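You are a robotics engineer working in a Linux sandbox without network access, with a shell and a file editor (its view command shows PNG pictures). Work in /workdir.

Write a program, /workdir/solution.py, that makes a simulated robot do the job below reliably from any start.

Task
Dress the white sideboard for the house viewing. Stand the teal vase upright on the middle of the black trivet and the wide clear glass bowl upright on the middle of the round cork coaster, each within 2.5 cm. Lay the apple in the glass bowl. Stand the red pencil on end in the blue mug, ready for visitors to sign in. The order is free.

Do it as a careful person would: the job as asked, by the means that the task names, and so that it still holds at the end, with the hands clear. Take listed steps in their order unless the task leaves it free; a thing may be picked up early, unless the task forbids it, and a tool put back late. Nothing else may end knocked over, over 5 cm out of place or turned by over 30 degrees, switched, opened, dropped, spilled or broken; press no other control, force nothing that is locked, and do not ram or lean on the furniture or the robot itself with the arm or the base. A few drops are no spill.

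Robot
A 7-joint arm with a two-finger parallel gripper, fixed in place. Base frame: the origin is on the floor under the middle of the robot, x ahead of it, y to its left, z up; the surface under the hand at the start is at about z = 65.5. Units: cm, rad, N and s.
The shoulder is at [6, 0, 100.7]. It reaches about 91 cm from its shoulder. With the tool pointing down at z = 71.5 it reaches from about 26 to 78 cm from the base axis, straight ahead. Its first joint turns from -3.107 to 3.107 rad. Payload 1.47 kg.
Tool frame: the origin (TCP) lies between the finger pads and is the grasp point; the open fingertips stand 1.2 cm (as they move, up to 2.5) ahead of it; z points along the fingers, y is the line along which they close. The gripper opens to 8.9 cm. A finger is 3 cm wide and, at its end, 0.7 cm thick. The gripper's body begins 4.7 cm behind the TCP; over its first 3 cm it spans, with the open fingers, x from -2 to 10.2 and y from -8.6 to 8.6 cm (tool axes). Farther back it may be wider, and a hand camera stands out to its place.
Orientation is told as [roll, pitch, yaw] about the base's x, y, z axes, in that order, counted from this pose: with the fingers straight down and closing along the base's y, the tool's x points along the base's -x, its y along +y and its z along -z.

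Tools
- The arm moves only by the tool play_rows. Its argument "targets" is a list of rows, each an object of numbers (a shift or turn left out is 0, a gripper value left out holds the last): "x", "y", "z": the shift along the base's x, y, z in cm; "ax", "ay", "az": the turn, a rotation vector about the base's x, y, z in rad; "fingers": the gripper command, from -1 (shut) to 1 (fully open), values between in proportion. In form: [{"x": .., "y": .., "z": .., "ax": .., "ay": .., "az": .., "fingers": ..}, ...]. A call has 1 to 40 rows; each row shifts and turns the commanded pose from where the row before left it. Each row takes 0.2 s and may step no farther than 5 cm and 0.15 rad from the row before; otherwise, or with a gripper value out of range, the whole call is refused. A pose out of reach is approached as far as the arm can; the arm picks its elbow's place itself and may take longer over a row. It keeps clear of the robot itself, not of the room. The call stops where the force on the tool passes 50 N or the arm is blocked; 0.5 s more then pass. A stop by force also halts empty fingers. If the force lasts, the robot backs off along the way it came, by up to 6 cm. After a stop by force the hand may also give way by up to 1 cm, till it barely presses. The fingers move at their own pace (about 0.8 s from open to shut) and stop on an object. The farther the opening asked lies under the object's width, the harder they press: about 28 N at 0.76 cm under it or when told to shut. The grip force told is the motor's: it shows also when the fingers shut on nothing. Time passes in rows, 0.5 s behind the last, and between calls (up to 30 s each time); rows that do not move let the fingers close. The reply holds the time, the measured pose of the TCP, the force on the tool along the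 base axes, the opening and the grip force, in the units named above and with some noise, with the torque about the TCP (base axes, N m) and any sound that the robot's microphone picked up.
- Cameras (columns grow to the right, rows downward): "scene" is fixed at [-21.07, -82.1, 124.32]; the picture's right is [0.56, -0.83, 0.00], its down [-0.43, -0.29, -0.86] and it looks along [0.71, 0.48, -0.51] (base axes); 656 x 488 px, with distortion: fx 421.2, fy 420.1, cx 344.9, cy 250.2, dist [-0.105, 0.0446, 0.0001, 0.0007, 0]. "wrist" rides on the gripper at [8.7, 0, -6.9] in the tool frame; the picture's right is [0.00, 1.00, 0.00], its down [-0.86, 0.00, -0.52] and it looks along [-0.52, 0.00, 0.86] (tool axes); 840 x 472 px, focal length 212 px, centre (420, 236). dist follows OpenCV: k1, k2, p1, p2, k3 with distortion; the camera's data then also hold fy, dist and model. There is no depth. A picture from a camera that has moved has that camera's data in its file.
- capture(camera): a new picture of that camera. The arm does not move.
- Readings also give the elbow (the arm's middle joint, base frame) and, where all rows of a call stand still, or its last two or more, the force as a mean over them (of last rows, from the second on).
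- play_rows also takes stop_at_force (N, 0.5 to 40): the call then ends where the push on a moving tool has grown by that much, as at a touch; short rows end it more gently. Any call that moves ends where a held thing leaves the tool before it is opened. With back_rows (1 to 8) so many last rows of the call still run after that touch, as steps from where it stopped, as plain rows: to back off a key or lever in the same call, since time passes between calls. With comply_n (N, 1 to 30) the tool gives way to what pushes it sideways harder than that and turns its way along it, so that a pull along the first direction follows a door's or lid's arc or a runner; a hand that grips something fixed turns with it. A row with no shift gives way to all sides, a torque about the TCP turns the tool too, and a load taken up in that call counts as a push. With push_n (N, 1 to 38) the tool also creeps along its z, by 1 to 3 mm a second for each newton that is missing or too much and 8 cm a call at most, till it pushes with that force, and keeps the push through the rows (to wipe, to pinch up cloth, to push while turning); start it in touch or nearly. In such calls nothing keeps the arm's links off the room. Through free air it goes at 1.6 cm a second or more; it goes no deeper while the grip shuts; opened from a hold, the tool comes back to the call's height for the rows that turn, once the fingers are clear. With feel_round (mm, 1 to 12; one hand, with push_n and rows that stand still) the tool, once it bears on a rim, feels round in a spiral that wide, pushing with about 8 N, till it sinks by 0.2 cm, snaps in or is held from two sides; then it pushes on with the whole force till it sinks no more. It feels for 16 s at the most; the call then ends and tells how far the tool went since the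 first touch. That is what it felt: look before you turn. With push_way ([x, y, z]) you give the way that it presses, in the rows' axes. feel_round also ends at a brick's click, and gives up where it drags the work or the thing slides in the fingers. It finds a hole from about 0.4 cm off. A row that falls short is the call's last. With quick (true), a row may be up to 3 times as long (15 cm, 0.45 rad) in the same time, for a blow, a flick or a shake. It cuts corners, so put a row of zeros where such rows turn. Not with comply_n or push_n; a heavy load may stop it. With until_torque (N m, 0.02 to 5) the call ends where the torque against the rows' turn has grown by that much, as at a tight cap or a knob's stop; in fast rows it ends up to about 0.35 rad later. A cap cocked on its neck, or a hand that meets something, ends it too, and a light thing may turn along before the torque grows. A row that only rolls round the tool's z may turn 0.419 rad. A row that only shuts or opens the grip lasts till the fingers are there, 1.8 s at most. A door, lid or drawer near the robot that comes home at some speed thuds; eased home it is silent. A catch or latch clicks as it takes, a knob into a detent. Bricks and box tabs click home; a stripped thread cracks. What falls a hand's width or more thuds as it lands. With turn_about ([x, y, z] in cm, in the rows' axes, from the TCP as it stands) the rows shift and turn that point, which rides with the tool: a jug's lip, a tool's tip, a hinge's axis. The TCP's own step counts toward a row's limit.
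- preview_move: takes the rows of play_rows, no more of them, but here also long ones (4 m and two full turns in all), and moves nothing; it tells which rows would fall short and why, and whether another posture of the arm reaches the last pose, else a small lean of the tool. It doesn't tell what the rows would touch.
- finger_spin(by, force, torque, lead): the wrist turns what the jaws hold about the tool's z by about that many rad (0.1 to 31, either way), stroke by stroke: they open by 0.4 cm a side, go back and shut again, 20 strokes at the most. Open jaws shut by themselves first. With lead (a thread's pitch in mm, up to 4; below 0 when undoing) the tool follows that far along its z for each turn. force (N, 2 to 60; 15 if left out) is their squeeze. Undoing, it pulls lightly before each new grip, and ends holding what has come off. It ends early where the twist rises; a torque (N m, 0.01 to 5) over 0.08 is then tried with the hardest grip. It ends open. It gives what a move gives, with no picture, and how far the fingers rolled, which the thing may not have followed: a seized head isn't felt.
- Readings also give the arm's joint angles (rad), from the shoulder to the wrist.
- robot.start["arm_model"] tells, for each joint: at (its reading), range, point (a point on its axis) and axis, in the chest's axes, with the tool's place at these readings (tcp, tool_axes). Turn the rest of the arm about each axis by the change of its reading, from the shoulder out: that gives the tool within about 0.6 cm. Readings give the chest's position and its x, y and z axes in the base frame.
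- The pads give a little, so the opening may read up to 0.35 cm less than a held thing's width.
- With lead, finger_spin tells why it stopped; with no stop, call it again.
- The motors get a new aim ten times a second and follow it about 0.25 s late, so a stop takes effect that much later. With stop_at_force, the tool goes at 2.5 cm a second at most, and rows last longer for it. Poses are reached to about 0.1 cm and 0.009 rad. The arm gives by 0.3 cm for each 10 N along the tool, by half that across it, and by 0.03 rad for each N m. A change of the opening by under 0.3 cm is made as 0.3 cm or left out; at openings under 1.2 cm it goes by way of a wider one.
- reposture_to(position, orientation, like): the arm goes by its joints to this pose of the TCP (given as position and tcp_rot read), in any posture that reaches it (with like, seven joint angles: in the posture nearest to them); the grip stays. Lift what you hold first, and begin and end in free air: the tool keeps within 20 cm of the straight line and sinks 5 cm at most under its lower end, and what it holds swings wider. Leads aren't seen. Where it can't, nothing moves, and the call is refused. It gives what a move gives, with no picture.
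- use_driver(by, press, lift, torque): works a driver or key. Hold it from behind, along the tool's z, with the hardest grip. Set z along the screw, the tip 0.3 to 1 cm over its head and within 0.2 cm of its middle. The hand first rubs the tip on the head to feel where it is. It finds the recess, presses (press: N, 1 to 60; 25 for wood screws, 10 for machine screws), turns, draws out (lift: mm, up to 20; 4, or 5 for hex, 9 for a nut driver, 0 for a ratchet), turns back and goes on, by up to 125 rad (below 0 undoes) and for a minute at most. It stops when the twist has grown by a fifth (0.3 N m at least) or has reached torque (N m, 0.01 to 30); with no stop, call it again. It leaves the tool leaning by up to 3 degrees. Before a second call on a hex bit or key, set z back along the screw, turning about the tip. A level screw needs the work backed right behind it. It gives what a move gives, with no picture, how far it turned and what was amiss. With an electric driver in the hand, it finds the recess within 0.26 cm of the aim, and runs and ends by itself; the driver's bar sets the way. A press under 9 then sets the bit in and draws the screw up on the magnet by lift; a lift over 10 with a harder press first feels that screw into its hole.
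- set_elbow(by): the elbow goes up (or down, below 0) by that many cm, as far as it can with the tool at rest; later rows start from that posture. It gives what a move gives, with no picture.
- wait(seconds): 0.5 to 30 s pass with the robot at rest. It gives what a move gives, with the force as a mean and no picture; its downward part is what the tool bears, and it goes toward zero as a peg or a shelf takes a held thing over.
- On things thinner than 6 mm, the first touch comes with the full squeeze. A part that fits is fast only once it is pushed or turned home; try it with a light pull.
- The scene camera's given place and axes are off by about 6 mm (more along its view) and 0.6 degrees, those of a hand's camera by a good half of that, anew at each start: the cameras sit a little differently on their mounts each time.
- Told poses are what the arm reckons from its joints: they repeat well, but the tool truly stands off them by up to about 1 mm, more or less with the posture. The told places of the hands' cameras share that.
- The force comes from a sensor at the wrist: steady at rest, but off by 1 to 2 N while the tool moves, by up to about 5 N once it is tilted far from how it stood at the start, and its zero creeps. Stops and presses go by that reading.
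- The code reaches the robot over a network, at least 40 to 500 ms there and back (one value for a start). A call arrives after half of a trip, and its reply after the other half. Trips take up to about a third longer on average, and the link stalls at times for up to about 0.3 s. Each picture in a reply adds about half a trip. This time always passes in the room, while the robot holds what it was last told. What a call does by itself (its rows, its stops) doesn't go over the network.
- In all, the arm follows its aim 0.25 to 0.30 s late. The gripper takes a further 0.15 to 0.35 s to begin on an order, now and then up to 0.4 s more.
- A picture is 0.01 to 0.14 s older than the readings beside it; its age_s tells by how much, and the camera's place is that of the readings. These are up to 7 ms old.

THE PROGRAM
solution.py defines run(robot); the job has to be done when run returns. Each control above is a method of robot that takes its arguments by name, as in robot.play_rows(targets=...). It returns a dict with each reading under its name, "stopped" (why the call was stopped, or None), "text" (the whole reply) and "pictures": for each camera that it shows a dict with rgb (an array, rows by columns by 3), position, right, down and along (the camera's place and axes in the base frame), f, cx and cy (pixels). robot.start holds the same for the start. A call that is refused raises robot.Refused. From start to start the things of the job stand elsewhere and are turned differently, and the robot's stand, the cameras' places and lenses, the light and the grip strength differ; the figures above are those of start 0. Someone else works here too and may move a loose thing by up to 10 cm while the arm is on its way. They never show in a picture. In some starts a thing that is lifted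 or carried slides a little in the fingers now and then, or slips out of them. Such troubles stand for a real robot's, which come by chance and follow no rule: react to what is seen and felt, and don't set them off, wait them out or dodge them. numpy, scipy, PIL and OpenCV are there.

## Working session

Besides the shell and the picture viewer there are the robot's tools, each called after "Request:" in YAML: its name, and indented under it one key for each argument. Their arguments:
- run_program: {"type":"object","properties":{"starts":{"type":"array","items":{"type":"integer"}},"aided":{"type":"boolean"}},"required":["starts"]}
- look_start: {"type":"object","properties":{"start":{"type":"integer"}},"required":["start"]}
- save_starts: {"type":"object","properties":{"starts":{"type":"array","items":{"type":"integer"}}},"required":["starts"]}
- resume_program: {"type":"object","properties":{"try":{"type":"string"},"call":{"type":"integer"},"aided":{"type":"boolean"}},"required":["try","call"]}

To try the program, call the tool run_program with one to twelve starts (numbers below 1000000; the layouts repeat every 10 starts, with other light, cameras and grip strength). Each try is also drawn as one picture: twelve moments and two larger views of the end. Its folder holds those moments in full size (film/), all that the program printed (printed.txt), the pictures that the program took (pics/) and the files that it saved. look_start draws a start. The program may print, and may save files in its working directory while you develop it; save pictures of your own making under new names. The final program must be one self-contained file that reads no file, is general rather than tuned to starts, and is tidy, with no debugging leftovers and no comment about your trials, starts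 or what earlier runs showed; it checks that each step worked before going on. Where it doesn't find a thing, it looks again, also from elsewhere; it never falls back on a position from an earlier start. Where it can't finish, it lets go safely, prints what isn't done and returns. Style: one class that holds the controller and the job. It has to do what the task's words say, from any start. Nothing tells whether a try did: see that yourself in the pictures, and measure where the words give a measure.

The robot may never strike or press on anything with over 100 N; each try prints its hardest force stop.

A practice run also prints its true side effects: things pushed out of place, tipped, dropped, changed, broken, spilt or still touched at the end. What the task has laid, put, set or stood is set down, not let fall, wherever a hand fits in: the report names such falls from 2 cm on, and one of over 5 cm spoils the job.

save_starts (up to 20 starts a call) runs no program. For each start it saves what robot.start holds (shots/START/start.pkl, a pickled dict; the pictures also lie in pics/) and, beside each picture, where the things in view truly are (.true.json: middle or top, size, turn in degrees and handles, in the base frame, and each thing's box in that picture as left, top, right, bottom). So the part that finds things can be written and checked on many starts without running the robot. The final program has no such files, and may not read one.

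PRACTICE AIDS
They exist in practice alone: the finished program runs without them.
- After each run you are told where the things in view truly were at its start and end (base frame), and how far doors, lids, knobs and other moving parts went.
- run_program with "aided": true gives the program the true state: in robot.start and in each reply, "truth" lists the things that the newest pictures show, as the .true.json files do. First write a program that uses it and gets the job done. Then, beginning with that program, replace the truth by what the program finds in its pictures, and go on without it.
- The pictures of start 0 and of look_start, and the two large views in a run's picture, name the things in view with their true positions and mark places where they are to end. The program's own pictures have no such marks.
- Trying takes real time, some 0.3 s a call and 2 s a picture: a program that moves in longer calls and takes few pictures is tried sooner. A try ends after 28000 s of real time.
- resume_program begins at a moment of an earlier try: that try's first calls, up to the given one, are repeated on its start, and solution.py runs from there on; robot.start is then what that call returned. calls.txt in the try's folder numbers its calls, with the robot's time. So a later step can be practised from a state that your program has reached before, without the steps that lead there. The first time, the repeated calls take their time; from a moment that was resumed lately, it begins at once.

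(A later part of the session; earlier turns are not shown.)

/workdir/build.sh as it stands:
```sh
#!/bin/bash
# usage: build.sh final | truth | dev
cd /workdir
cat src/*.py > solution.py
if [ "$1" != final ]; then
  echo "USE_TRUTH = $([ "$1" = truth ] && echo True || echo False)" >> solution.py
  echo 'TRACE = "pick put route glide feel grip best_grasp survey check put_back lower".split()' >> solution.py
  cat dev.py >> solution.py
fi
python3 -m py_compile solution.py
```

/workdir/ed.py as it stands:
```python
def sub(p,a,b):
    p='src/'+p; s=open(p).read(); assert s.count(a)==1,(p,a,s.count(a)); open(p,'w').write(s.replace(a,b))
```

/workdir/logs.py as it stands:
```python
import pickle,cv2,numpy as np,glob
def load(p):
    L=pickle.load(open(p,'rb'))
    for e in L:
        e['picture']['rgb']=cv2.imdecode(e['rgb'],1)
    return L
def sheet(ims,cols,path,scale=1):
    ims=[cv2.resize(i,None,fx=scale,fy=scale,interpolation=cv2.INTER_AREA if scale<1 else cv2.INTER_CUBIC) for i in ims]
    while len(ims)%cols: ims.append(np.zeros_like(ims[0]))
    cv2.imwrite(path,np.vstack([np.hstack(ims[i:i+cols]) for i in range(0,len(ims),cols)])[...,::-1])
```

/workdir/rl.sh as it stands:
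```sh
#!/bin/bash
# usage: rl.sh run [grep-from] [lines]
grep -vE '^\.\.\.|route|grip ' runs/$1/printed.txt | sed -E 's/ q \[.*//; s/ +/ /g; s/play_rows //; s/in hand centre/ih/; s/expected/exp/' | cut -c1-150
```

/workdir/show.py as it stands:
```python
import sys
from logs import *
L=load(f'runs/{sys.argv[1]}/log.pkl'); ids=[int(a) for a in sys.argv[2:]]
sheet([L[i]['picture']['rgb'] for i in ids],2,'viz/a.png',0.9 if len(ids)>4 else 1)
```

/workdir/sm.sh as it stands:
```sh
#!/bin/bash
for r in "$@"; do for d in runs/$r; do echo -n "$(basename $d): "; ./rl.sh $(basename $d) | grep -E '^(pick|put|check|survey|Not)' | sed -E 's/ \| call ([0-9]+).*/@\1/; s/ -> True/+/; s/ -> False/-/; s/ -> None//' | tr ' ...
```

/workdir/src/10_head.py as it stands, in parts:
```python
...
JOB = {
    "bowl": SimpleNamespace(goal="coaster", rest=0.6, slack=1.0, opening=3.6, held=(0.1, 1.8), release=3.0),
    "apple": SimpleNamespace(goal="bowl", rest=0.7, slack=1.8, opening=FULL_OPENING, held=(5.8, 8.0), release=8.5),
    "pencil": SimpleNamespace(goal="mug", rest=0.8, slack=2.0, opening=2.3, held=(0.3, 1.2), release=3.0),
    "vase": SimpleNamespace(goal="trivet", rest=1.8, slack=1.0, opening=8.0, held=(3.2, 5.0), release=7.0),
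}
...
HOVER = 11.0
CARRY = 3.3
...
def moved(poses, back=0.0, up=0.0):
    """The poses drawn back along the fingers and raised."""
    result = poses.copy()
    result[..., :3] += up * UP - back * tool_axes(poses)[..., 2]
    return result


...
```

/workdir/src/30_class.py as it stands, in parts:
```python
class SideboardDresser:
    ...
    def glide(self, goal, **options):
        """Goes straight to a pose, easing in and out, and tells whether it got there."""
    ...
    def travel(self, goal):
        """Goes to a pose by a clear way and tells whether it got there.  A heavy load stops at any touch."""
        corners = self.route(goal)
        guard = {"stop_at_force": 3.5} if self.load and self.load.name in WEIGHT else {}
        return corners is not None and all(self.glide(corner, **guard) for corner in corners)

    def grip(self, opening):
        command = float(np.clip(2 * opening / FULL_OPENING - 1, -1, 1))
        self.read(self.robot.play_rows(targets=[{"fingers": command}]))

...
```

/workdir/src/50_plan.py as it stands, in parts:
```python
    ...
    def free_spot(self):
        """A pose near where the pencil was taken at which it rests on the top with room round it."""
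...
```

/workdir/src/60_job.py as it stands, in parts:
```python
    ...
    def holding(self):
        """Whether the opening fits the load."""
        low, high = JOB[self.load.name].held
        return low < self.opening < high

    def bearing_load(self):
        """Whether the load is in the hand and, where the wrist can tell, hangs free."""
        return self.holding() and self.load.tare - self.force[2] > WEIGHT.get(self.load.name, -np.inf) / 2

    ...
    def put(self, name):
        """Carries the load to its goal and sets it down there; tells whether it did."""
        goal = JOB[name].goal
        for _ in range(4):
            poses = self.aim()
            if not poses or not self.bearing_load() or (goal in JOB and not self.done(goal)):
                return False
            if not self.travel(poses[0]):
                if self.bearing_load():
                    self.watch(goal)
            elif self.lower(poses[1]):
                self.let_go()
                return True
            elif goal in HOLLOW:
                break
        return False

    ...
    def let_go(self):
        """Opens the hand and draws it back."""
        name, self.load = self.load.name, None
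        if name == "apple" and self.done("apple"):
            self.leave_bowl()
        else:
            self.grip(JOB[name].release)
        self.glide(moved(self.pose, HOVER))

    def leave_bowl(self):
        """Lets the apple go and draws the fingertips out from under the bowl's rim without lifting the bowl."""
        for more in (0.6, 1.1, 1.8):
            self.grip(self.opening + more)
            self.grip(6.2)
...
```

View /workdir/runs/022_start64/film.png

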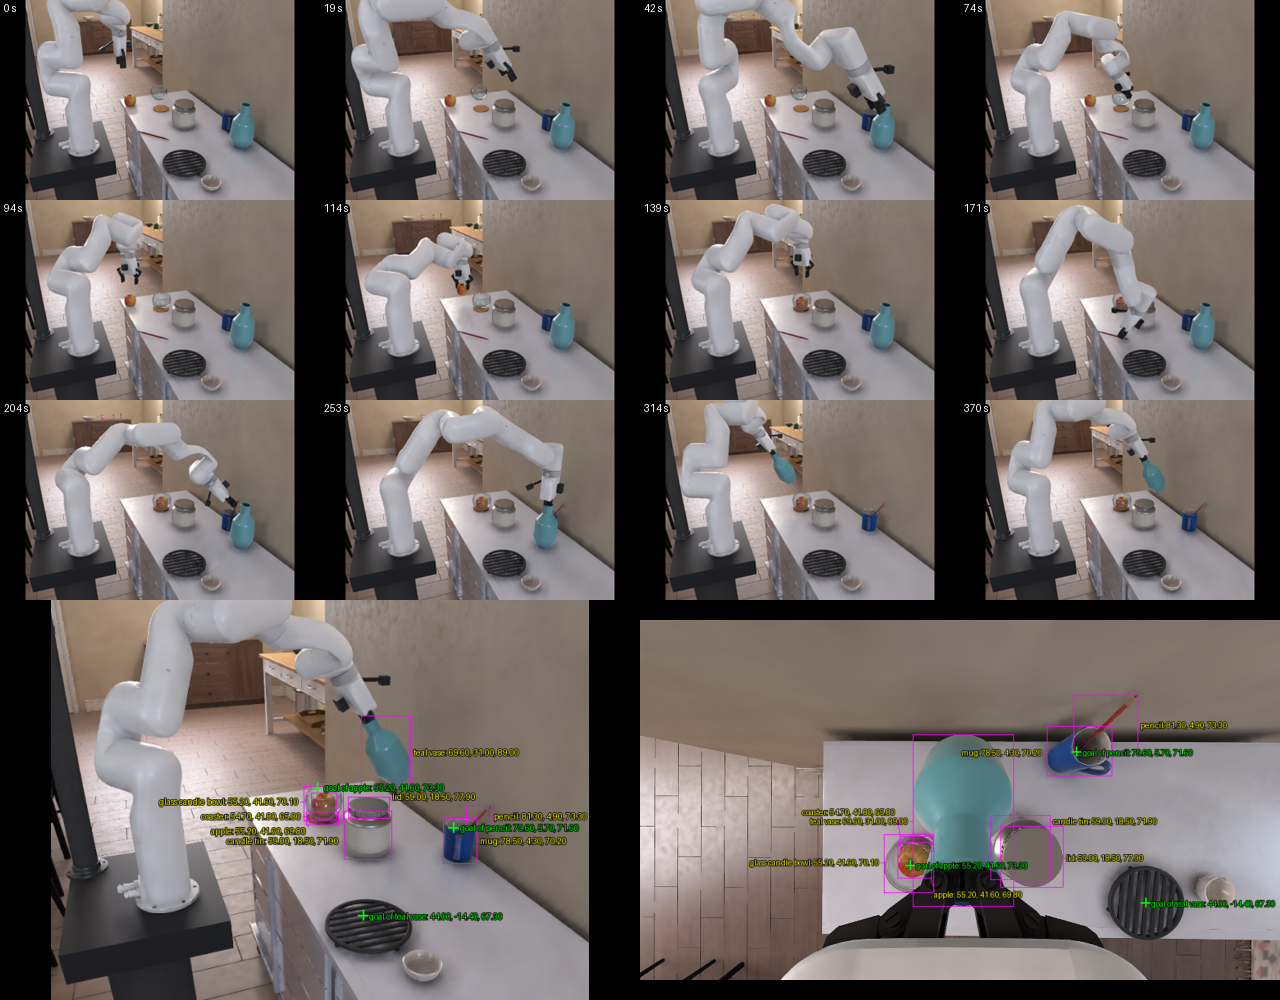

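```bash
cd /workdir && f(){ grep -vE '^\.\.\.| route' runs/$1/printed.txt | sed -E 's/ +/ /g; s/ q \[.*//' | cut -c1-190 | grep -B$3 -A$4 "$2"; echo; }; f 022_start50 'pick pencil -> False' 7 3; f 022_start54 'put vase -> False' 5 4; f 022_start63 'pick pencil -> False' 16 1; python3 events.py '022_*' | grep -v 'pencil slid' | cut -c1-120 | tr '\n' ' ' | sed 's/runs\//\n/g'
```

```text
 feel [ 24.89 -34.92 72.72 0.86 0. 0.36] 0.45 5 -> False | call 65 at [ 25.03 -34.99 72.67 0.86 -0. 0.36] w 2.24 F [ 0.8 -0.3 0.7]
 find pencil pic 19 seen score [0.65] err 0.2 [ 29.26 -29.83 65.9 ]
 feel [ 25.72 -34.02 69.17 0.87 0. 0.36] 0.45 5 -> False | call 67 at [ 25.65 -33.98 69.12 0.86 -0. 0.37] w 2.24 F [ 0.4 -0.3 0.5]
 find pencil pic 20 seen score [0.65] err 0.2 [ 29.26 -29.91 65.9 ]
 ! 69 play_rows 160.4 stopped in row 13: touch [] [25.91, -33.78, 68.37] [0.9, -0.3, 0.8] 2.24
 feel [ 25.91 -33.68 68.09 0.86 -0. 0.37] 0.08 3 -> True | call 69 at [ 25.91 -33.78 68.37 0.86 -0. 0.37] w 2.24 F [ 0.9 -0.3 0.8]
 grip 0.0 -> None | call 71 w 0.68
pick pencil -> False | call 73 at [ 25.87 -33.78 71.74 0.86 -0.01 0.36] w 0.0 F [ 1.4 -0.5 0.6]
 grip 3.0 -> None | call 74 w 3.0
put_back -> None | call 75
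 grip 8.9 -> None | call 76 w 8.89

 grip 0.0 -> None | call 95 w 4.2
 load vase pic 28 swing 0.00 slide 0.0 err 0.4 tilt 0
pick vase -> True | call 97 at [ 74.81 -10.17 88.77 2.21 0. -0.15] w 4.2 F [-0.2 0.2 -4.8]
 ! 98 play_rows 240.3 stopped in row 4: touch [] [74.92, -10.19, 90.64] [0.2, 0.5, 0.4] 4.32
 glide [ 74.81 -10.17 90.77 2.21 0. -0.15] -> False | call 98 at [ 74.92 -10.19 90.64 2.21 -0.01 -0.15] w 4.32 F [0.2 0.5 0.4]
put vase -> False | call 98 at [ 74.92 -10.19 90.64 2.21 -0.01 -0.15] w 4.32 F [0.2 0.5 0.4]
 ! 99 play_rows 243.4 stopped in row 10: touch [] [74.84, -10.16, 89.09] [0.4, -0.4, -0.1] 0.0
 feel [ 74.92 -10.19 83.52 2.21 -0.01 -0.15] 0.15 3 -> True | call 99 at [ 74.84 -10.16 89.09 2.21 0. -0.15] w 0.0 F [ 0.4 -0.4 -0.1]
 grip 7.0 -> None | call 100 w 7.01
put_back -> None | call 101

 grip 7.21 -> None | call 59 w 7.25
 grip 6.2 -> None | call 60 w 6.24
 feel [43.06 60.52 77.68 3.37 0. -0.2 ] 0.3 3 -> False | call 61 at [43.07 60.5 77.78 3.37 0. -0.2 ] w 6.24 F [ 0.3 -0.1 -0.1]
put apple -> True | call 62 at [40.95 60.08 88.52 3.37 0. -0.2 ] w 6.24 F [ 0.4 -0.3 0. ]
 * pic 17 call 63 apple [43.9, 60.7, 69.9] tilt 3 z [66.4, 73.4] 
 find apple pic 17 seen score [1.02] err 0.5 [44.31 60.47 69.83]
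check apple -> True | call 63
 grip 2.3 -> None | call 64 w 2.32
 best_grasp pencil -> [22.76 23.17 68.13 1.13 0. 0. ] | call 64
 find pencil pic 18 seen score [0.65] err 0.1 [23.96 25.54 65.9 ]
 feel [22.73 22.96 72.63 1.13 0. 0. ] 0.45 5 -> False | call 69 at [22.74 23.01 72.66 1.13 0.01 -0. ] w 2.32 F [ 0.2 -0.2 0.1]
 * pic 19 call 70 pencil [21.8, 31.4, 65.9] tilt 18 z [65.4, 66.4] 
 find pencil pic 19 seen score [0.21 0.52] err 3.3 [22.77 28.26 65.9 ]
 best_grasp pencil -> [21.39 25.76 68.13 1.07 0. 0. ] | call 71
 * pic 20 call 75 pencil [20.6, 34.2, 65.9] tilt 18 z [65.4, 66.4] 
 find pencil pic 20 seen score [-0.33 0.61] err 0.3 [20.35 34.16 65.9 ]
pick pencil -> False | call 76 at [21.37 25.75 79.1 1.07 0. 0. ] w 2.32 F [ 0.2 -0.1 0.1]
 grip 8.9 -> None | call 77 w 8.88


022_start50/log.pkl 43  pic25 call93 pencil MOVED [ 1.7 -5.4  0. ] tcp-dist 13  pic37 call136 vase slid [ 0.4 -0.1  1.1] tilt 2 z [67.8, 89.2] w 4.26 
022_start54/log.pkl 42 
022_start55/log.pkl 35 
022_start59/log.pkl 35 
022_start60/log.pkl 35 
022_start61/log.pkl 39 
022_start62/log.pkl 37  pic26 call91 vase MOVED [-1.6 -9.3  0. ] tcp-dist 15 
022_start63/log.pkl 41  pic8 call28 bowl slid [-0.2 -0.1  0.4] tilt 7 z [66.9, 76.8] w 0.73  pic14 call50 apple slid [0.1 0.1 0.6] tilt 2 z [67.9, 74.8] w 7.0  pic15 call54 apple slid [0.1 0.  0.9] tilt 17 z [75.7, 84.9] w 6.61  pic19 call70 pencil MOVED [-2.2  5.8  0. ] tcp-dist 11  pic20 call75 pencil MOVED [-1.2  2.8  0. ] tcp-dist 16 
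022_start64/log.pkl 40  pic15 call52 apple slid [ 0.  -0.1  0.6] tilt 3 z [77.0, 84.0] w 6.92  pic26 call95 vase MOVED [-7.6  2.8  0. ] tcp-dist 16  pic32 call119 vase MOVED [-0.2 35.9 -0.3] tcp-dist 9  pic33 call123 vase MOVED [ 0.  36.1  0.1] tcp-dist 9  pic34 call126 vase MOVED [-12.  12.   0.] tcp-dist 9  pic35 call130 vase MOVED [  0.  -32.1  -0.1] tcp-dist 9  pic36 call134 vase MOVED [  3.7 -32.    0.1] tcp-dist 9  pic37 call138 vase MOVED [ -3.6 -31.8   0. ] tcp-dist 9  pic38 call141 vase MOVED [21.9 23.9  0. ] tcp-dist 9  pic39 call145 vase MOVED [ 0.  48.  -0.1] tcp-dist 9 
022_start65/log.pkl 35 
022_start66/log.pkl 37  pic5 call21 bowl MOVED [2.7 7.3 0. ] tcp-dist 9 
022_start67/log.pkl 35  pic29 call100 vase slid [0.4 0.  0.5] tilt 0 z [68.5, 89.6] w 4.25 
```

```bash
cd /workdir && cat > e.py <<'EOF'
from ed import *
sub('60_job.py','''        if self.bearing_load():
            self.travel(moved(self.free_spot() if self.load.name == "pencil" else self.load.origin, up=CARRY))
        if self.holding():
''','''        if self.bearing_load():
            self.travel(moved(self.free_spot() if self.load.name == "pencil" else self.load.origin, up=CARRY))
        # A stop halts fingers that a thing has just left, so their opening tells only after a new order to shut.
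        self.grip(0.0)
        if self.holding():
''')
sub('60_job.py','''        else:
            self.grip(JOB[name].release)
        self.glide(moved(self.pose, HOVER))
''','''        else:
            self.grip(JOB[name].release)
            if self.opening < JOB[name].held[0]:
                # Fingers that can't open are inside something, which they would lift.
                self.grip(0.0)
        self.glide(moved(self.pose, HOVER))
''')
EOF
python3 e.py; ./build.sh dev; sed -n '104,111p' runs/022_start64/calls.txt
```

```text
104 239.5 s play_rows
105 241.2 s play_rows
106 241.5 s capture
107 244.5 s play_rows
108 252.7 s play_rows
109 258.6 s play_rows
110 260.6 s play_rows
111 267.2 s play_rows
```

Request:
run_program:
  starts: [68,69,70,71,72,73,74,75,76,77,78,79]
  aided: true

```text
start 68: the program ran to its end; ended at 285 s after 129 calls; force stops 0; side effects: none; picture: runs/023_start68/film.png
truly, at the start (base frame, cm): teal vase middle [69.9, 32.0, 76.0], turned -170.0 degrees; trivet top [48.8, 18.7, 67.3], turned -114.0 degrees; glass candle bowl middle [11.3, 72.7, 69.5], turned -7.0 degrees; coaster top [30.5, 57.3, 66.1], turned -145.0 degrees; apple middle [18.7, 42.2, 68.8], turned 2.0 degrees; pencil middle [34.0, 23.3, 65.9], turned -132.0 degrees; mug middle [50.5, 46.8, 70.2], turned 111.0 degrees; lid middle [36.8, 38.2, 77.9], turned -135.0 degrees; candle tin middle [36.8, 38.2, 71.9], turned -135.0 degrees; trivet middle [48.8, 18.7, 66.4], turned -114.0 degrees
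truly, at the end (base frame, cm): teal vase middle [48.8, 18.4, 77.8], turned -173.0 degrees; trivet top [48.8, 18.7, 67.3], turned -114.0 degrees; glass candle bowl middle [30.6, 57.6, 70.1], turned -1.0 degrees; coaster top [30.5, 57.3, 66.1], turned -145.0 degrees; apple middle [30.7, 57.6, 69.7], turned -6.0 degrees; pencil middle [50.3, 46.8, 73.4], turned 117.0 degrees; mug middle [50.5, 46.8, 70.2], turned 111.0 degrees; coaster middle [30.5, 57.3, 65.8], turned -145.0 degrees
truly, parts that move: white sideboard upper dining drawer slides from 0 (shut) to 320 (open) mm: 0 at the start, 0 to 0 on the way, 0 at the end; sliding sideboard door slides from 0 (shut) to 390 (open) mm: 0 at the start, 0 to 0 on the way, 0 at the end; white sideboard upper lounge drawer slides from 0 (shut) to 320 (open) mm: 0 at the start, 0 to 0 on the way, 0 at the end
.......................................................................................................................................................................................................................................................................................................................................................................................................................................................................................................................................................................................................................................................................................................................................................................................................................................................................................................................................................................................................................................................................................................................................................................................................................................................................................................................................................................................................................................................................................................................................................................................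............................................................................................................................................................................................................................................................................................................................................................................................................................................................................................................................................................................................................................................................................................................................................................................................................................................................................................................................................................................................................

start 69: the program ran to its end; ended at 340 s after 147 calls; force stops 0; side effects: none; picture: runs/023_start69/film.png
truly, at the start (base frame, cm): teal vase middle [56.7, -46.3, 76.0], turned -3.0 degrees; trivet top [33.5, -31.3, 67.3], turned 70.0 degrees; glass candle bowl middle [65.7, 42.3, 69.5], turned 42.0 degrees; coaster top [64.0, 11.1, 66.1], turned -178.0 degrees; apple middle [39.3, 22.9, 68.8], turned 125.0 degrees; pencil middle [29.9, 10.7, 65.9], turned 38.0 degrees; mug middle [64.8, -16.6, 70.2], turned 120.0 degrees; lid middle [49.0, -1.1, 77.9], turned 180.0 degrees; candle tin middle [49.0, -1.1, 71.9], turned 180.0 degrees; coaster middle [64.0, 11.1, 65.8], turned -178.0 degrees
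truly, at the end (base frame, cm): teal vase middle [33.5, -31.2, 77.8], turned -9.0 degrees; trivet top [33.5, -31.3, 67.3], turned 70.0 degrees; glass candle bowl middle [64.1, 11.4, 70.1], turned 115.0 degrees; coaster top [64.0, 11.1, 66.1], turned -178.0 degrees; apple middle [64.1, 11.5, 69.7], turned 137.0 degrees; pencil middle [66.8, -16.6, 73.4], turned 50.0 degrees; mug middle [64.8, -16.6, 70.2], turned 120.0 degrees; lid middle [49.0, -1.1, 77.9], turned 180.0 degrees; coaster middle [64.0, 11.1, 65.8], turned -178.0 degrees; candle tin middle [49.0, -1.1, 71.9], turned 180.0 degrees
truly, parts that move: sliding sideboard door slides from 0 (shut) to 390 (open) mm: 0 at the start, 0 to 0 on the way, 0 at the end
.............................................................................................................................................................................................................................................................................................................................................................................................................................................................................................................................................................................................................................................................................................................................................................................................................................................................................................................................................................................................................................................................................................................................................................................................................................................................................................................................................................................................................................................................................................................................................................................................................................................................................................................................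......................................................................................................................................................................................................................................................................................................................................................................................................................................................................................................................................................................................................................................................................................................................................................................................................................................................................

start 70: the program ran to its end; ended at 273 s after 128 calls; force stops 0; side effects: none; picture: runs/023_start70/film.png
truly, at the start (base frame, cm): teal vase middle [40.7, -66.6, 76.0], turned -94.0 degrees; trivet top [17.3, -53.0, 67.3], turned 43.0 degrees; glass candle bowl middle [88.3, -0.6, 69.5], turned -59.0 degrees; coaster top [64.7, -19.6, 66.1], turned 180.0 degrees; apple middle [68.4, -2.1, 68.8], turned -95.0 degrees; pencil middle [29.4, -30.0, 65.9], turned 49.0 degrees; mug middle [58.6, -51.4, 70.2], turned -73.0 degrees; trivet middle [17.3, -53.0, 66.4], turned 43.0 degrees; lid middle [47.4, -36.1, 77.9], turned 135.0 degrees; small dish middle [4.9, -62.2, 67.0], turned 135.0 degrees; candle tin middle [47.4, -36.1, 71.9], turned 135.0 degrees
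truly, at the end (base frame, cm): teal vase middle [17.4, -53.0, 77.8], turned -109.0 degrees; trivet top [17.3, -53.0, 67.3], turned 43.0 degrees; glass candle bowl middle [65.4, -19.7, 70.1], turned -67.0 degrees; coaster top [64.7, -19.6, 66.1], turned 180.0 degrees; apple middle [65.4, -19.8, 69.7], turned -100.0 degrees; pencil middle [57.6, -51.5, 73.2], turned 77.0 degrees; mug middle [58.6, -51.4, 70.2], turned -73.0 degrees; coaster middle [64.7, -19.6, 65.8], turned 180.0 degrees; lid middle [47.4, -36.1, 77.9], turned 135.0 degrees
truly, parts that move: white sideboard upper dining drawer slides from 0 (shut) to 320 (open) mm: 0 at the start, 0 to 0 on the way, 0 at the end; white sideboard upper lounge drawer slides from 0 (shut) to 320 (open) mm: 0 at the start, 0 to 0 on the way, 0 at the end; sliding sideboard door slides from 0 (shut) to 390 (open) mm: 0 at the start, 0 to 0 on the way, 0 at the end
...........................................................................................................................................................................................................................................................................................................................................................................................................................................................................................................................................................................................................................................................................................................................................................................................................................................................................................................................................................................................................................................................................................................................................................................................................................................................................................................................................................................................................................................................................................................................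........................................................................................................................................................................................................................................................................................................................................................................................................................................................................................................................................................................................................................................................................................................................................................................................................................................................................................................................................................................................................................................................................

start 71: the program ran to its end; ended at 281 s after 130 calls; force stops 0; side effects: none; picture: runs/023_start71/film.png
truly, at the start (base frame, cm): teal vase middle [58.5, -42.6, 76.0], turned -167.0 degrees; trivet top [36.5, -21.7, 67.3], turned -30.0 degrees; glass candle bowl middle [41.6, 47.1, 69.5], turned 73.0 degrees; coaster top [66.5, 39.1, 66.1], turned 170.0 degrees; apple middle [45.8, 25.8, 68.8], turned -90.0 degrees; pencil middle [31.1, 21.7, 65.9], turned 47.0 degrees; mug middle [64.4, -25.7, 70.2], turned 175.0 degrees; trivet middle [36.5, -21.7, 66.4], turned -30.0 degrees; small dish middle [37.5, -39.1, 67.0], turned 180.0 degrees; lid middle [49.0, 9.4, 77.9], turned 180.0 degrees
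truly, at the end (base frame, cm): teal vase middle [36.3, -21.8, 77.8], turned -161.0 degrees; trivet top [36.5, -21.7, 67.3], turned -30.0 degrees; glass candle bowl middle [66.6, 39.4, 70.1], turned 130.0 degrees; coaster top [66.5, 39.1, 66.1], turned 170.0 degrees; apple middle [66.9, 39.3, 70.0], turned -46.0 degrees; pencil middle [67.9, -25.0, 73.3], turned 20.0 degrees; mug middle [64.4, -25.7, 70.2], turned 175.0 degrees; lid middle [49.0, 9.4, 77.9], turned 180.0 degrees; candle tin middle [49.0, 9.4, 71.9], turned 180.0 degrees; coaster middle [66.5, 39.1, 65.8], turned 170.0 degrees
truly, parts that move: white sideboard upper dining drawer slides from 0 (shut) to 320 (open) mm: 0 at the start, 0 to 0 on the way, 0 at the end; sliding sideboard door slides from 0 (shut) to 390 (open) mm: 0 at the start, 0 to 0 on the way, 0 at the end; white sideboard upper lounge drawer slides from 0 (shut) to 320 (open) mm: 0 at the start, 0 to 0 on the way, 0 at the end
......................................................................................................................................................................................................................................................................................................................................................................................................................................................................................................................................................................................................................................................................................................................................................................................................................................................................................................................................................................................................................................................................................................................................................................................................................................................................................................................................................................................................................................................................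.............................................................................................................................................................................................................................................................................................................................................................................................................................................................................................................................................................................................................................................................................................................................................................................................................................................................................................................................................................................................................................................................................................................................

start 72: the program ran to its end; ended at 278 s after 124 calls; force stops 0; side effects: none; picture: runs/023_start72/film.png
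truly, at the start (base frame, cm): teal vase middle [66.8, -30.4, 76.0], turned -156.0 degrees; trivet top [46.8, -28.5, 67.3], turned 82.0 degrees; glass candle bowl middle [32.2, 42.8, 69.5], turned 75.0 degrees; coaster top [62.3, 35.3, 66.1], turned -20.0 degrees; apple middle [39.5, 28.5, 68.8], turned 18.0 degrees; pencil middle [42.2, 16.1, 65.9], turned -144.0 degrees; mug middle [62.9, -12.4, 70.2], turned -96.0 degrees; lid middle [49.0, -4.6, 77.9], turned 180.0 degrees; candle tin middle [49.0, -4.6, 71.9], turned 180.0 degrees; trivet middle [46.8, -28.5, 66.4], turned 82.0 degrees
truly, at the end (base frame, cm): teal vase middle [47.0, -28.7, 77.8], turned -150.0 degrees; trivet top [46.8, -28.5, 67.3], turned 82.0 degrees; glass candle bowl middle [62.2, 35.6, 70.1], turned 121.0 degrees; coaster top [62.3, 35.3, 66.1], turned -20.0 degrees; apple middle [62.2, 35.5, 69.8], turned 27.0 degrees; pencil middle [64.7, -9.6, 73.3], turned -140.0 degrees; mug middle [62.9, -12.4, 70.2], turned -96.0 degrees; coaster middle [62.3, 35.3, 65.8], turned -20.0 degrees; lid middle [49.0, -4.6, 77.9], turned 180.0 degrees
..................................................................................................................................................................................................................................................................................................................................................................................................................................................................................................................................................................................................................................................................................................................................................................................................................................................................................................................................................................................................................................................................................................................................................................................................................................................................................................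.................................................................................................................................................................................................................................................................................................................................................................................................................................................................................................................................................................................................................................................................................................................................................................................................................................................................................................................................................................................................................................................................................................................................................................................................................................................................................................

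start 73: the program ran to its end; ended at 297 s after 123 calls; force stops 0; side effects: none; picture: runs/023_start73/film.png
truly, at the start (base frame, cm): teal vase middle [74.5, 16.5, 76.0], turned -103.0 degrees; trivet top [42.5, 12.1, 67.3], turned -75.0 degrees; glass candle bowl middle [13.4, 75.1, 69.5], turned 146.0 degrees; coaster top [44.0, 60.3, 66.1], turned 28.0 degrees; apple middle [13.1, 54.7, 68.8], turned 168.0 degrees; pencil middle [24.0, 25.6, 65.9], turned -114.0 degrees; mug middle [61.3, 38.1, 70.2], turned 159.0 degrees; lid middle [36.2, 40.2, 77.9], turned -135.0 degrees; candle tin middle [36.2, 40.2, 71.9], turned -135.0 degrees
truly, at the end (base frame, cm): teal vase middle [42.5, 12.1, 77.8], turned -101.0 degrees; trivet top [42.5, 12.1, 67.3], turned -75.0 degrees; glass candle bowl middle [43.5, 60.7, 70.1], turned 155.0 degrees; coaster top [44.0, 60.3, 66.1], turned 28.0 degrees; apple middle [43.6, 60.7, 69.8], turned 171.0 degrees; pencil middle [64.7, 36.8, 73.4], turned -27.0 degrees; mug middle [61.3, 38.1, 70.2], turned 159.0 degrees; lid middle [36.2, 40.2, 77.9], turned -135.0 degrees; candle tin middle [36.2, 40.2, 71.9], turned -135.0 degrees; coaster middle [44.0, 60.3, 65.8], turned 28.0 degrees
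truly, parts that move: sliding sideboard door slides from 0 (shut) to 390 (open) mm: 0 at the start, 0 to 0 on the way, 0 at the end
..........................................................................................................................................................................................................................................................................................................................................................................................................................................................................................................................................................................................................................................................................................................................................................................................................................................................................................................................................................................................................................................................................................................................................................................................................................................................................................................................................................................................................................................................................................................................................................................................................................................................................................................................................................................................................................................................................................................................................................................................................................................................................................................................................................................................................................................................................................................................................................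.........................................................................................................................................................................................................................................

start 74: the program ran to its end; ended at 259 s after 119 calls; force stops 0; side effects: none; picture: runs/023_start74/film.png
truly, at the start (base frame, cm): teal vase middle [75.1, -10.6, 76.0], turned 100.0 degrees; trivet top [44.0, -14.4, 67.3], turned 175.0 degrees; glass candle bowl middle [59.4, 58.4, 69.5], turned -127.0 degrees; coaster top [54.7, 41.8, 66.1], turned -47.0 degrees; apple middle [38.6, 54.9, 68.8], turned 155.0 degrees; pencil middle [39.6, 12.8, 65.9], turned -49.0 degrees; mug middle [78.5, 4.3, 70.2], turned -128.0 degrees; lid middle [59.0, 18.4, 77.9], turned 180.0 degrees; coaster middle [54.7, 41.8, 65.8], turned -47.0 degrees; candle tin middle [59.0, 18.4, 71.9], turned 180.0 degrees
truly, at the end (base frame, cm): teal vase middle [44.1, -14.3, 77.8], turned 74.0 degrees; trivet top [44.0, -14.4, 67.3], turned 175.0 degrees; glass candle bowl middle [54.8, 41.8, 70.1], turned -133.0 degrees; coaster top [54.7, 41.8, 66.1], turned -47.0 degrees; apple middle [54.8, 41.8, 69.8], turned 157.0 degrees; pencil middle [81.3, 4.9, 73.3], turned -24.0 degrees; mug middle [78.5, 4.3, 70.2], turned -128.0 degrees; coaster middle [54.7, 41.8, 65.8], turned -47.0 degrees; lid middle [59.0, 18.4, 77.9], turned 180.0 degrees; candle tin middle [59.0, 18.4, 71.9], turned 180.0 degrees
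truly, parts that move: sliding sideboard door slides from 0 (shut) to 390 (open) mm: 0 at the start, 0 to 0 on the way, 0 at the end
..........................................................................................................................................................................................................................................................................................................................................................................................................................................................................................................................................................................................................................................................................................................................................................................................................................................................................................................................................................................................................................................................................................................................................................................................................................................................................................................................................................................................................................................................................................................................................................................................................................................................................................................................................................................................................................................................................................................................................................................................................................................................................................................................................................................................................................................................................................................................................................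.........................................................................................................................................................................................................................................

start 75: the program ran to its end; ended at 336 s after 146 calls; force stops 0; side effects: none; picture: runs/023_start75/film.png
truly, at the start (base frame, cm): teal vase middle [73.3, 27.3, 76.0], turned -133.0 degrees; trivet top [44.9, 16.8, 67.3], turned -7.0 degrees; glass candle bowl middle [9.4, 81.1, 69.5], turned 65.0 degrees; coaster top [14.0, 62.5, 66.1], turned -75.0 degrees; apple middle [5.3, 49.1, 68.8], turned -163.0 degrees; pencil middle [14.5, 47.7, 65.9], turned -136.0 degrees; mug middle [40.0, 56.8, 70.2], turned 67.0 degrees; lid middle [30.5, 45.8, 77.9], turned -135.0 degrees; candle tin middle [30.5, 45.8, 71.9], turned -135.0 degrees; trivet middle [44.9, 16.8, 66.4], turned -7.0 degrees
truly, at the end (base frame, cm): teal vase middle [44.7, 16.8, 77.8], turned -133.0 degrees; trivet top [44.9, 16.8, 67.3], turned -7.0 degrees; glass candle bowl middle [14.5, 63.4, 70.1], turned 47.0 degrees; coaster top [14.0, 62.5, 66.1], turned -75.0 degrees; apple middle [14.5, 63.4, 69.8], turned -157.0 degrees; pencil middle [37.8, 56.4, 73.4], turned 136.0 degrees; mug middle [40.0, 56.8, 70.2], turned 67.0 degrees; coaster middle [14.0, 62.5, 65.8], turned -75.0 degrees; lid middle [30.5, 45.8, 77.9], turned -135.0 degrees
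truly, parts that move: sliding sideboard door slides from 0 (shut) to 390 (open) mm: 0 at the start, 0 to 0 on the way, 0 at the end
..........................................................................................................................................................................................................................................................................................................................................................................................................................................................................................................................................................................................................................................................................................................................................................................................................................................................................................................................................................................................................................................................................................................................................................................................................................................................................................................................................................................................................................................................................................................................................................................................................................................................................................................................................................................................................................................................................................................................................................................................................................................................................................................................................................................................................................................................................................................................................................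.........................................................................................................................................................................................................................................

start 76: the program ran to its end; ended at 248 s after 120 calls; force stops 0; side effects: none; picture: runs/023_start76/film.png
truly, at the start (base frame, cm): teal vase middle [72.7, -19.6, 76.0], turned 42.0 degrees; trivet top [48.3, -16.3, 67.3], turned -5.0 degrees; glass candle bowl middle [46.5, 58.6, 69.5], turned -178.0 degrees; coaster top [54.0, 35.5, 66.1], turned -9.0 degrees; apple middle [40.5, 25.1, 68.8], turned 35.0 degrees; pencil middle [33.6, -4.6, 65.9], turned -100.0 degrees; mug middle [68.5, 0.7, 70.2], turned 2.0 degrees; lid middle [60.6, 16.0, 77.9], turned 180.0 degrees; candle tin middle [60.6, 16.0, 71.9], turned 180.0 degrees
truly, at the end (base frame, cm): teal vase middle [48.3, -16.3, 77.8], turned 37.0 degrees; trivet top [48.3, -16.3, 67.3], turned -5.0 degrees; glass candle bowl middle [54.1, 35.7, 70.1], turned -178.0 degrees; coaster top [54.0, 35.5, 66.1], turned -9.0 degrees; apple middle [54.2, 35.7, 69.8], turned 32.0 degrees; pencil middle [66.9, 2.5, 73.3], turned -107.0 degrees; mug middle [68.5, 0.7, 70.2], turned 2.0 degrees; coaster middle [54.0, 35.5, 65.8], turned -9.0 degrees
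................................................................................................................................................................................................................................................................................................................................................................................................................................................................................................................................................................................................................................................................................................................................................................................................................................................................................................................................................................................................................................................................................................................................................................................................................................................................................................................................................................................................................................................................................................................................................................................................................................................................................................................................................................................................................................................................................................................................................................................................................................................................................................................................................................................................................................................................................................................................................................................................................................................................................................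...................................................................................................

start 77: the program ran to its end; ended at 250 s after 120 calls; force stops 0; side effects: none; picture: runs/023_start77/film.png
truly, at the start (base frame, cm): teal vase middle [72.4, -26.8, 76.0], turned 100.0 degrees; trivet top [37.2, -24.2, 67.3], turned 15.0 degrees; glass candle bowl middle [49.3, 23.1, 69.5], turned 121.0 degrees; coaster top [70.6, 35.9, 66.1], turned 36.0 degrees; apple middle [41.2, 45.4, 68.8], turned -172.0 degrees; pencil middle [38.8, 23.7, 65.9], turned 90.0 degrees; mug middle [64.9, 8.0, 70.2], turned 167.0 degrees; lid middle [47.4, 6.0, 77.9], turned 180.0 degrees; trivet middle [37.2, -24.2, 66.4], turned 15.0 degrees; candle tin middle [47.4, 6.0, 71.9], turned 180.0 degrees
truly, at the end (base frame, cm): teal vase middle [37.0, -23.8, 77.8], turned 57.0 degrees; trivet top [37.2, -24.2, 67.3], turned 15.0 degrees; glass candle bowl middle [71.0, 36.5, 70.1], turned 160.0 degrees; coaster top [70.6, 35.9, 66.1], turned 36.0 degrees; apple middle [71.1, 36.7, 69.9], turned -162.0 degrees; pencil middle [66.7, 5.8, 73.2], turned 93.0 degrees; mug middle [64.9, 8.0, 70.2], turned 167.0 degrees; coaster middle [70.6, 35.9, 65.8], turned 36.0 degrees
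truly, parts that move: sliding sideboard door slides from 0 (shut) to 390 (open) mm: 0 at the start, 0 to 0 on the way, 0 at the end
..........................................................................................................................................................................................................................................................................................................................................................................................................................................................................................................................................................................................................................................................................................................................................................................................................................................................................................................................................................................................................................................................................................................................................................................................................................................................................................................................................................................................................................................................................................................................................................................................................................................................................................................................................................................................................................................................................................................................................................................................................................................................................................................................................................................................................................................................................................................................................................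.........................................................................................................................................................................................................................................

start 78: the program ran to its end; ended at 245 s after 123 calls; force stops 0; side effects: none; picture: runs/023_start78/film.png
truly, at the start (base frame, cm): teal vase middle [69.9, 32.0, 76.0], turned -170.0 degrees; trivet top [48.8, 18.7, 67.3], turned -114.0 degrees; glass candle bowl middle [11.3, 72.7, 69.5], turned -7.0 degrees; coaster top [30.5, 57.3, 66.1], turned -145.0 degrees; apple middle [18.7, 42.2, 68.8], turned 2.0 degrees; pencil middle [34.0, 23.3, 65.9], turned -132.0 degrees; mug middle [50.5, 46.8, 70.2], turned 111.0 degrees; lid middle [36.8, 38.2, 77.9], turned -135.0 degrees; candle tin middle [36.8, 38.2, 71.9], turned -135.0 degrees; coaster middle [30.5, 57.3, 65.8], turned -145.0 degrees
truly, at the end (base frame, cm): teal vase middle [48.8, 18.4, 77.8], turned -173.0 degrees; trivet top [48.8, 18.7, 67.3], turned -114.0 degrees; glass candle bowl middle [30.6, 57.3, 70.1], turned -11.0 degrees; coaster top [30.5, 57.3, 66.1], turned -145.0 degrees; apple middle [30.6, 57.2, 69.8], turned -7.0 degrees; pencil middle [50.5, 46.9, 73.4], turned 121.0 degrees; mug middle [50.5, 46.8, 70.2], turned 111.0 degrees; coaster middle [30.5, 57.3, 65.8], turned -145.0 degrees
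truly, parts that move: white sideboard upper dining drawer slides from 0 (shut) to 320 (open) mm: 0 at the start, 0 to 0 on the way, 0 at the end; sliding sideboard door slides from 0 (shut) to 390 (open) mm: 0 at the start, 0 to 0 on the way, 0 at the end; white sideboard upper lounge drawer slides from 0 (shut) to 320 (open) mm: 0 at the start, 0 to 0 on the way, 0 at the end
..................................................................................................................................................................................................................................................................................................................................................................................................................................................................................................................................................................................................................................................................................................................................................................................................................................................................................................................................................................................................................................................................................................................................................................................................................................................................................................................................................................................................................................................................................................................................................................................................................................................................................................................................................................................................................................................................................................................................................................................................................................................................................................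.................................................................................................................................................................................................................................................................................................................................................................................................................................................................................................

start 79: the program ran to its end; ended at 281 s after 124 calls; force stops 0; side effects: none; picture: runs/023_start79/film.png
truly, at the start (base frame, cm): teal vase middle [56.7, -46.3, 76.0], turned -3.0 degrees; trivet top [33.5, -31.3, 67.3], turned 70.0 degrees; glass candle bowl middle [65.7, 42.3, 69.5], turned 42.0 degrees; coaster top [64.0, 11.1, 66.1], turned -178.0 degrees; apple middle [39.3, 22.9, 68.8], turned 125.0 degrees; pencil middle [29.9, 10.7, 65.9], turned 38.0 degrees; mug middle [64.8, -16.6, 70.2], turned 120.0 degrees
truly, at the end (base frame, cm): teal vase middle [33.4, -31.2, 77.8], turned -9.0 degrees; trivet top [33.5, -31.3, 67.3], turned 70.0 degrees; glass candle bowl middle [63.8, 10.8, 70.1], turned 47.0 degrees; coaster top [64.0, 11.1, 66.1], turned -178.0 degrees; apple middle [63.8, 10.9, 69.8], turned 128.0 degrees; pencil middle [66.9, -16.6, 73.4], turned 50.0 degrees; mug middle [64.8, -16.6, 70.2], turned 120.0 degrees; lid middle [49.0, -1.1, 77.9], turned 180.0 degrees; coaster middle [64.0, 11.1, 65.8], turned -178.0 degrees; candle tin middle [49.0, -1.1, 71.9], turned 180.0 degrees
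................................................................................................................................................................................................................................................................................................................................................................................................................................................................................................................................................................................................................................................................................................................................................................................................................................................................................................................................................................................................................................................................................................................................................................................................................................................................................................................................................................................................................................................................................................................................................................................................................................................................................................................................................................................................................................................................................................................................................................................................................................................................................................................................................................................................................................................................................................................................................................................................................................................................................................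...................................................................................................
```

```bash
cd /workdir && ./sm.sh '023_*' | sed -E 's/(pick|put|check) [a-z]+\+@[0-9]+ //g'; python3 events.py '023_*' | grep -v 'pencil slid' | cut -c1-120 | tr '\n' ' ' | sed 's/runs\//\n/g' | grep pic; echo; ./rl.sh 023_start75 | sed -n '1,60p' | grep -E 'bowl|coaster|!|feel' | cut -c1-140 | head -40; grep -c 'joint . at its end' runs/02[23]_*/printed.txt | grep -v ':0'
```

```text
023_start68: survey list@13 survey@129 
023_start69: survey list@14 pick bowl-@27 survey@39 survey@147 
023_start70: survey list@13 survey@128 
023_start71: survey list@14 survey@130 
023_start72: survey list@15 survey@124 
023_start73: survey list@14 survey@123 
023_start74: survey list@15 survey@119 
023_start75: survey list@13 pick pencil-@71 put_back@74 survey@86 survey@146 
023_start76: survey list@15 survey@120 
023_start77: survey list@15 survey@120 
023_start78: survey list@13 survey@123 
023_start79: survey list@15 survey@124 
023_start68/log.pkl 37  pic5 call19 bowl MOVED [5.1 1.7 0. ] tcp-dist 12 
023_start69/log.pkl 41  pic5 call20 bowl MOVED [-9.   3.4  0. ] tcp-dist 10 
023_start70/log.pkl 37  pic5 call20 bowl MOVED [-9.3 -0.7  0. ] tcp-dist 11 
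023_start71/log.pkl 37  pic26 call95 vase MOVED [8.4 3.8 0. ] tcp-dist 17 
023_start75/log.pkl 41  pic8 call27 bowl slid [ 0.2 -0.1  0.3] tilt 7 z [66.9, 76.8] w 0.72 
023_start77/log.pkl 35  pic28 call97 vase slid [-0.1 -0.   0.5] tilt 2 z [68.2, 89.6] w 4.24  pic29 call101 vase slid [ 0.7 -0.   1. ] tilt 1 z [68.0, 89.2] w 4.24 

 best_grasp bowl -> [14.26 80.42 73.49 1.53 -0.28 0.45] | call 14
 find bowl pic 4 seen score [0.99] err 0.1 [ 9.47 81.18 69.42]
 feel [13.06 78.65 77.38 1.53 -0.28 0.45] 0.45 5 -> False | call 18 at [12.96 78.64 77.31 1.53 -0.29 0.45] w 3.65 F [0.6 0.6 0.6]
 find bowl pic 5 seen score [1.07] err 0.0 [ 9.39 81.1 69.42]
 feel [14.18 80.48 73.49 1.53 -0.28 0.45] 0.45 5 -> False | call 20 at [14.16 80.41 73.52 1.53 -0.28 0.45] w 3.65 F [0.4 1. 0.2]
 find bowl pic 6 seen score [1.06] err 0.3 [ 9.47 81.34 69.42]
 load bowl pic 7 swing 0.00 slide 0.0 err 0.2 tilt 1
pick bowl -> True | call 24 at [14.04 80.49 76.93 1.53 -0.27 0.46] w 0.84 F [ 0.4 -0.2 -3. ]
 load bowl pic 8 swing 0.00 slide 0.4 err 0.4 tilt 7
 find coaster pic 8 seen score [0.91] err 0.0 [13.98 62.55 65.8 ]
 feel [18.71 61.52 75.49 1.44 -0.28 0.45] 0.4 4 -> False | call 29 at [18.66 61.45 75.47 1.44 -0.28 0.45] w 0.72 F [ 0.4 0.3 -2.8]
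 load bowl pic 9 swing 0.00 slide 0.4 err 0.4 tilt 7
 find coaster pic 9 seen score [0.87] err 0.1 [13.98 62.63 65.8 ]
 ! 31 78.4 stopped in row 10: touch [] [18.64, 61.5, 74.62] [0.6, 0.2, -1.7] 0.72
 feel [18.71 61.52 72.49 1.44 -0.28 0.45] 0.12 3 -> True | call 31 at [18.64 61.5 74.62 1.44 -0.28 0.45] w 0.72 F [ 0.6 0.2 -1.7]
put bowl -> True | call 33 at [15.36 57.05 84.1 1.44 -0.28 0.45] w 2.95 F [0.3 0.5 0. ]
 * pic 10 call 34 bowl [14.6, 63.4, 70.1] tilt 0 z [66.1, 74.1] 
 find bowl pic 10 seen score [1.08] err 0.1 [14.64 63.44 70.02]
check bowl -> True | call 34
 feel [ 5.33 49.09 75.05 1.32 0. 0. ] 0.45 5 -> False | call 39 at [ 5.43 49.13 75.09 1.32 0. -0. ] w 8.83 F [-0.3 0.5 0.1]
 feel [ 5.33 49.25 70.55 1.32 0. 0. ] 0.45 5 -> False | call 41 at [ 5.29 49.21 70.59 1.33 0. -0. ] w 8.83 F [-0.1 0.1 0.4]
 find bowl pic 15 seen score [0.86] err 0.1 [14.56 63.44 70.02]
 feel [14.56 63.44 75.85 1.44 0. -0. ] 0.4 4 -> False | call 52 at [14.51 63.51 75.81 1.43 0. 0. ] w 6.96 F [-0.1 0.6 -1.8]
 ! 54 123.8 stopped in row 9: touch [] [14.51, 63.49, 75.17] [-0.1, 0.1, -0.9] 6.96
 feel [14.56 63.44 72.05 1.44 0. -0. ] 0.12 3 -> True | call 54 at [14.51 63.49 75.17 1.43 0.01 0. ] w 6.96 F [-0.1 0.1 -0.9]
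 feel [14.53 63.51 77.69 1.43 0. 0. ] 0.3 3 -> False | call 57 at [14.55 63.55 77.66 1.43 0. 0. ] w 6.19 F [0. 0.2 0. ]
 feel [ 8.92 42.68 72.55 0.75 0. 0.48] 0.45 5 -> False | call 64 at [ 8.83 42.67 72.51 0.75 0. 0.47] w 2.33 F [ 0. 1.1 -0.1]
 feel [10.17 43.92 69.18 0.74 0. 0.48] 0.45 5 -> False | call 66 at [10.19 43.97 69.2 0.73 0. 0.48] w 2.28 F [ 0.2 0.6 -0.1]
 ! 68 159.9 stopped in row 13: touch [] [10.54, 44.17, 68.47] [0.1, 0.8, 0.1] 2.33
 feel [10.57 44.31 68.23 0.73 0. 0.48] 0.08 3 -> True | call 68 at [10.54 44.17 68.47 0.73 0. 0.48] w 2.33 F [0.1 0.8 0.1]
 ! 71 164.7 stopped in row 4: the held thing left the tool [] [10.56, 44.13, 71.92] [-0.4, 0.9, 0.1] 0.0
 find coaster pic 23 seen score [0.21 0.21] err 0.2 [14.12 62.33 65.8 ]
```

```bash
cd /workdir && ./rl.sh 023_start69 | sed -n '/survey list/,/pick bowl -> True/p' | cut -c1-150 | head -34; python3 show.py 023_start69 5 6 7 8
```

```text
survey list -> None | call 14
 best_grasp bowl -> [64.01 47.1 73.41 0.36 0.28 0.3 ] | call 15
 find bowl pic 4 seen score [0.76] err 0.3 [66. 42.42 69.42]
 feel [63.18 45.31 77.54 0.35 0.28 0.3 ] 0.45 5 -> False | call 19 at [63.25 45.33 77.53 0.36 0.28 0.3 ] w 3.65 F [0.1 0. 0.4]
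 * pic 5 call 20 bowl [56.7, 45.7, 69.5] tilt 0 z [65.5, 73.5] 
 find bowl pic 5 gone score [-0.24 0.14] err 0.0 
 best_grasp bowl -> [62.1 45.45 73.28 0.88 0.28 0.15] | call 21
 ! 25 set_elbow 67.2 ['out of reach, approached as far as the arm can: row 1'] [63.36, 42.25, 83.78] [0.2, -0.3, 0.0] 3.65
 find bowl pic 6 seen score [-0.15 0.84] err 0.2 [56.6 45.92 69.42]
pick bowl -> False | call 27 at [63.35 42.24 83.7 0.88 0.28 0.15] w 3.65 F [0. 0. 0.]
 find tin pic 9 seen score [0.67 0.67] err 0.2 [49.22 -1.08 72.05]
 find mug pic 9 seen score [1.69] err 0.5 [ 66. -17.84 70.25]
 find trivet pic 9 seen score [0.73] err 0.9 [ 34.14 -30.64 66.4 ]
 find coaster pic 9 seen score [0.97] err 0.3 [64.22 11.32 65.8 ]
 find dish pic 9 seen score [0.89] err 0.4 [ 37.86 -49.52 66.95]
survey -> None | call 39
 best_grasp bowl -> [57.15 51.08 73.08 -0.05 0.28 0. ] | call 40
 ! 43 set_elbow 113.1 ['out of reach, approached as far as the arm can: row 1'] [56.99, 48.03, 83.68] [-0.1, 0.0, -0.4] 3.65
 find bowl pic 10 seen score [0.73] err 0.2 [56.76 45.84 69.42]
 feel [56.95 49.62 77.41 -0.05 0.28 0. ] 0.45 5 -> False | call 45 at [56.95 49.7 77.43 -0.05 0.29 0. ] w 3.65 F [0. 0.1 0. ]
 find bowl pic 11 seen score [0.76] err 0.3 [56.46 45.84 69.42]
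 feel [56.7 50.86 73.08 -0.05 0.28 0. ] 0.45 5 -> False | call 47 at [56.8 50.87 73.05 -0.05 0.28 0. ] w 3.65 F [-0.3 0.2 -0.1]
 find bowl pic 12 seen score [0.69] err 0.2 [56.54 45.84 69.42]
 load bowl pic 13 swing 0.04 slide 0.2 err 0.3 tilt 2
pick bowl -> True | call 51 at [56.75 50.97 76.39 -0.05 0.28 0. ] w 0.77 F [-0.3 0.2 -3. ]
```

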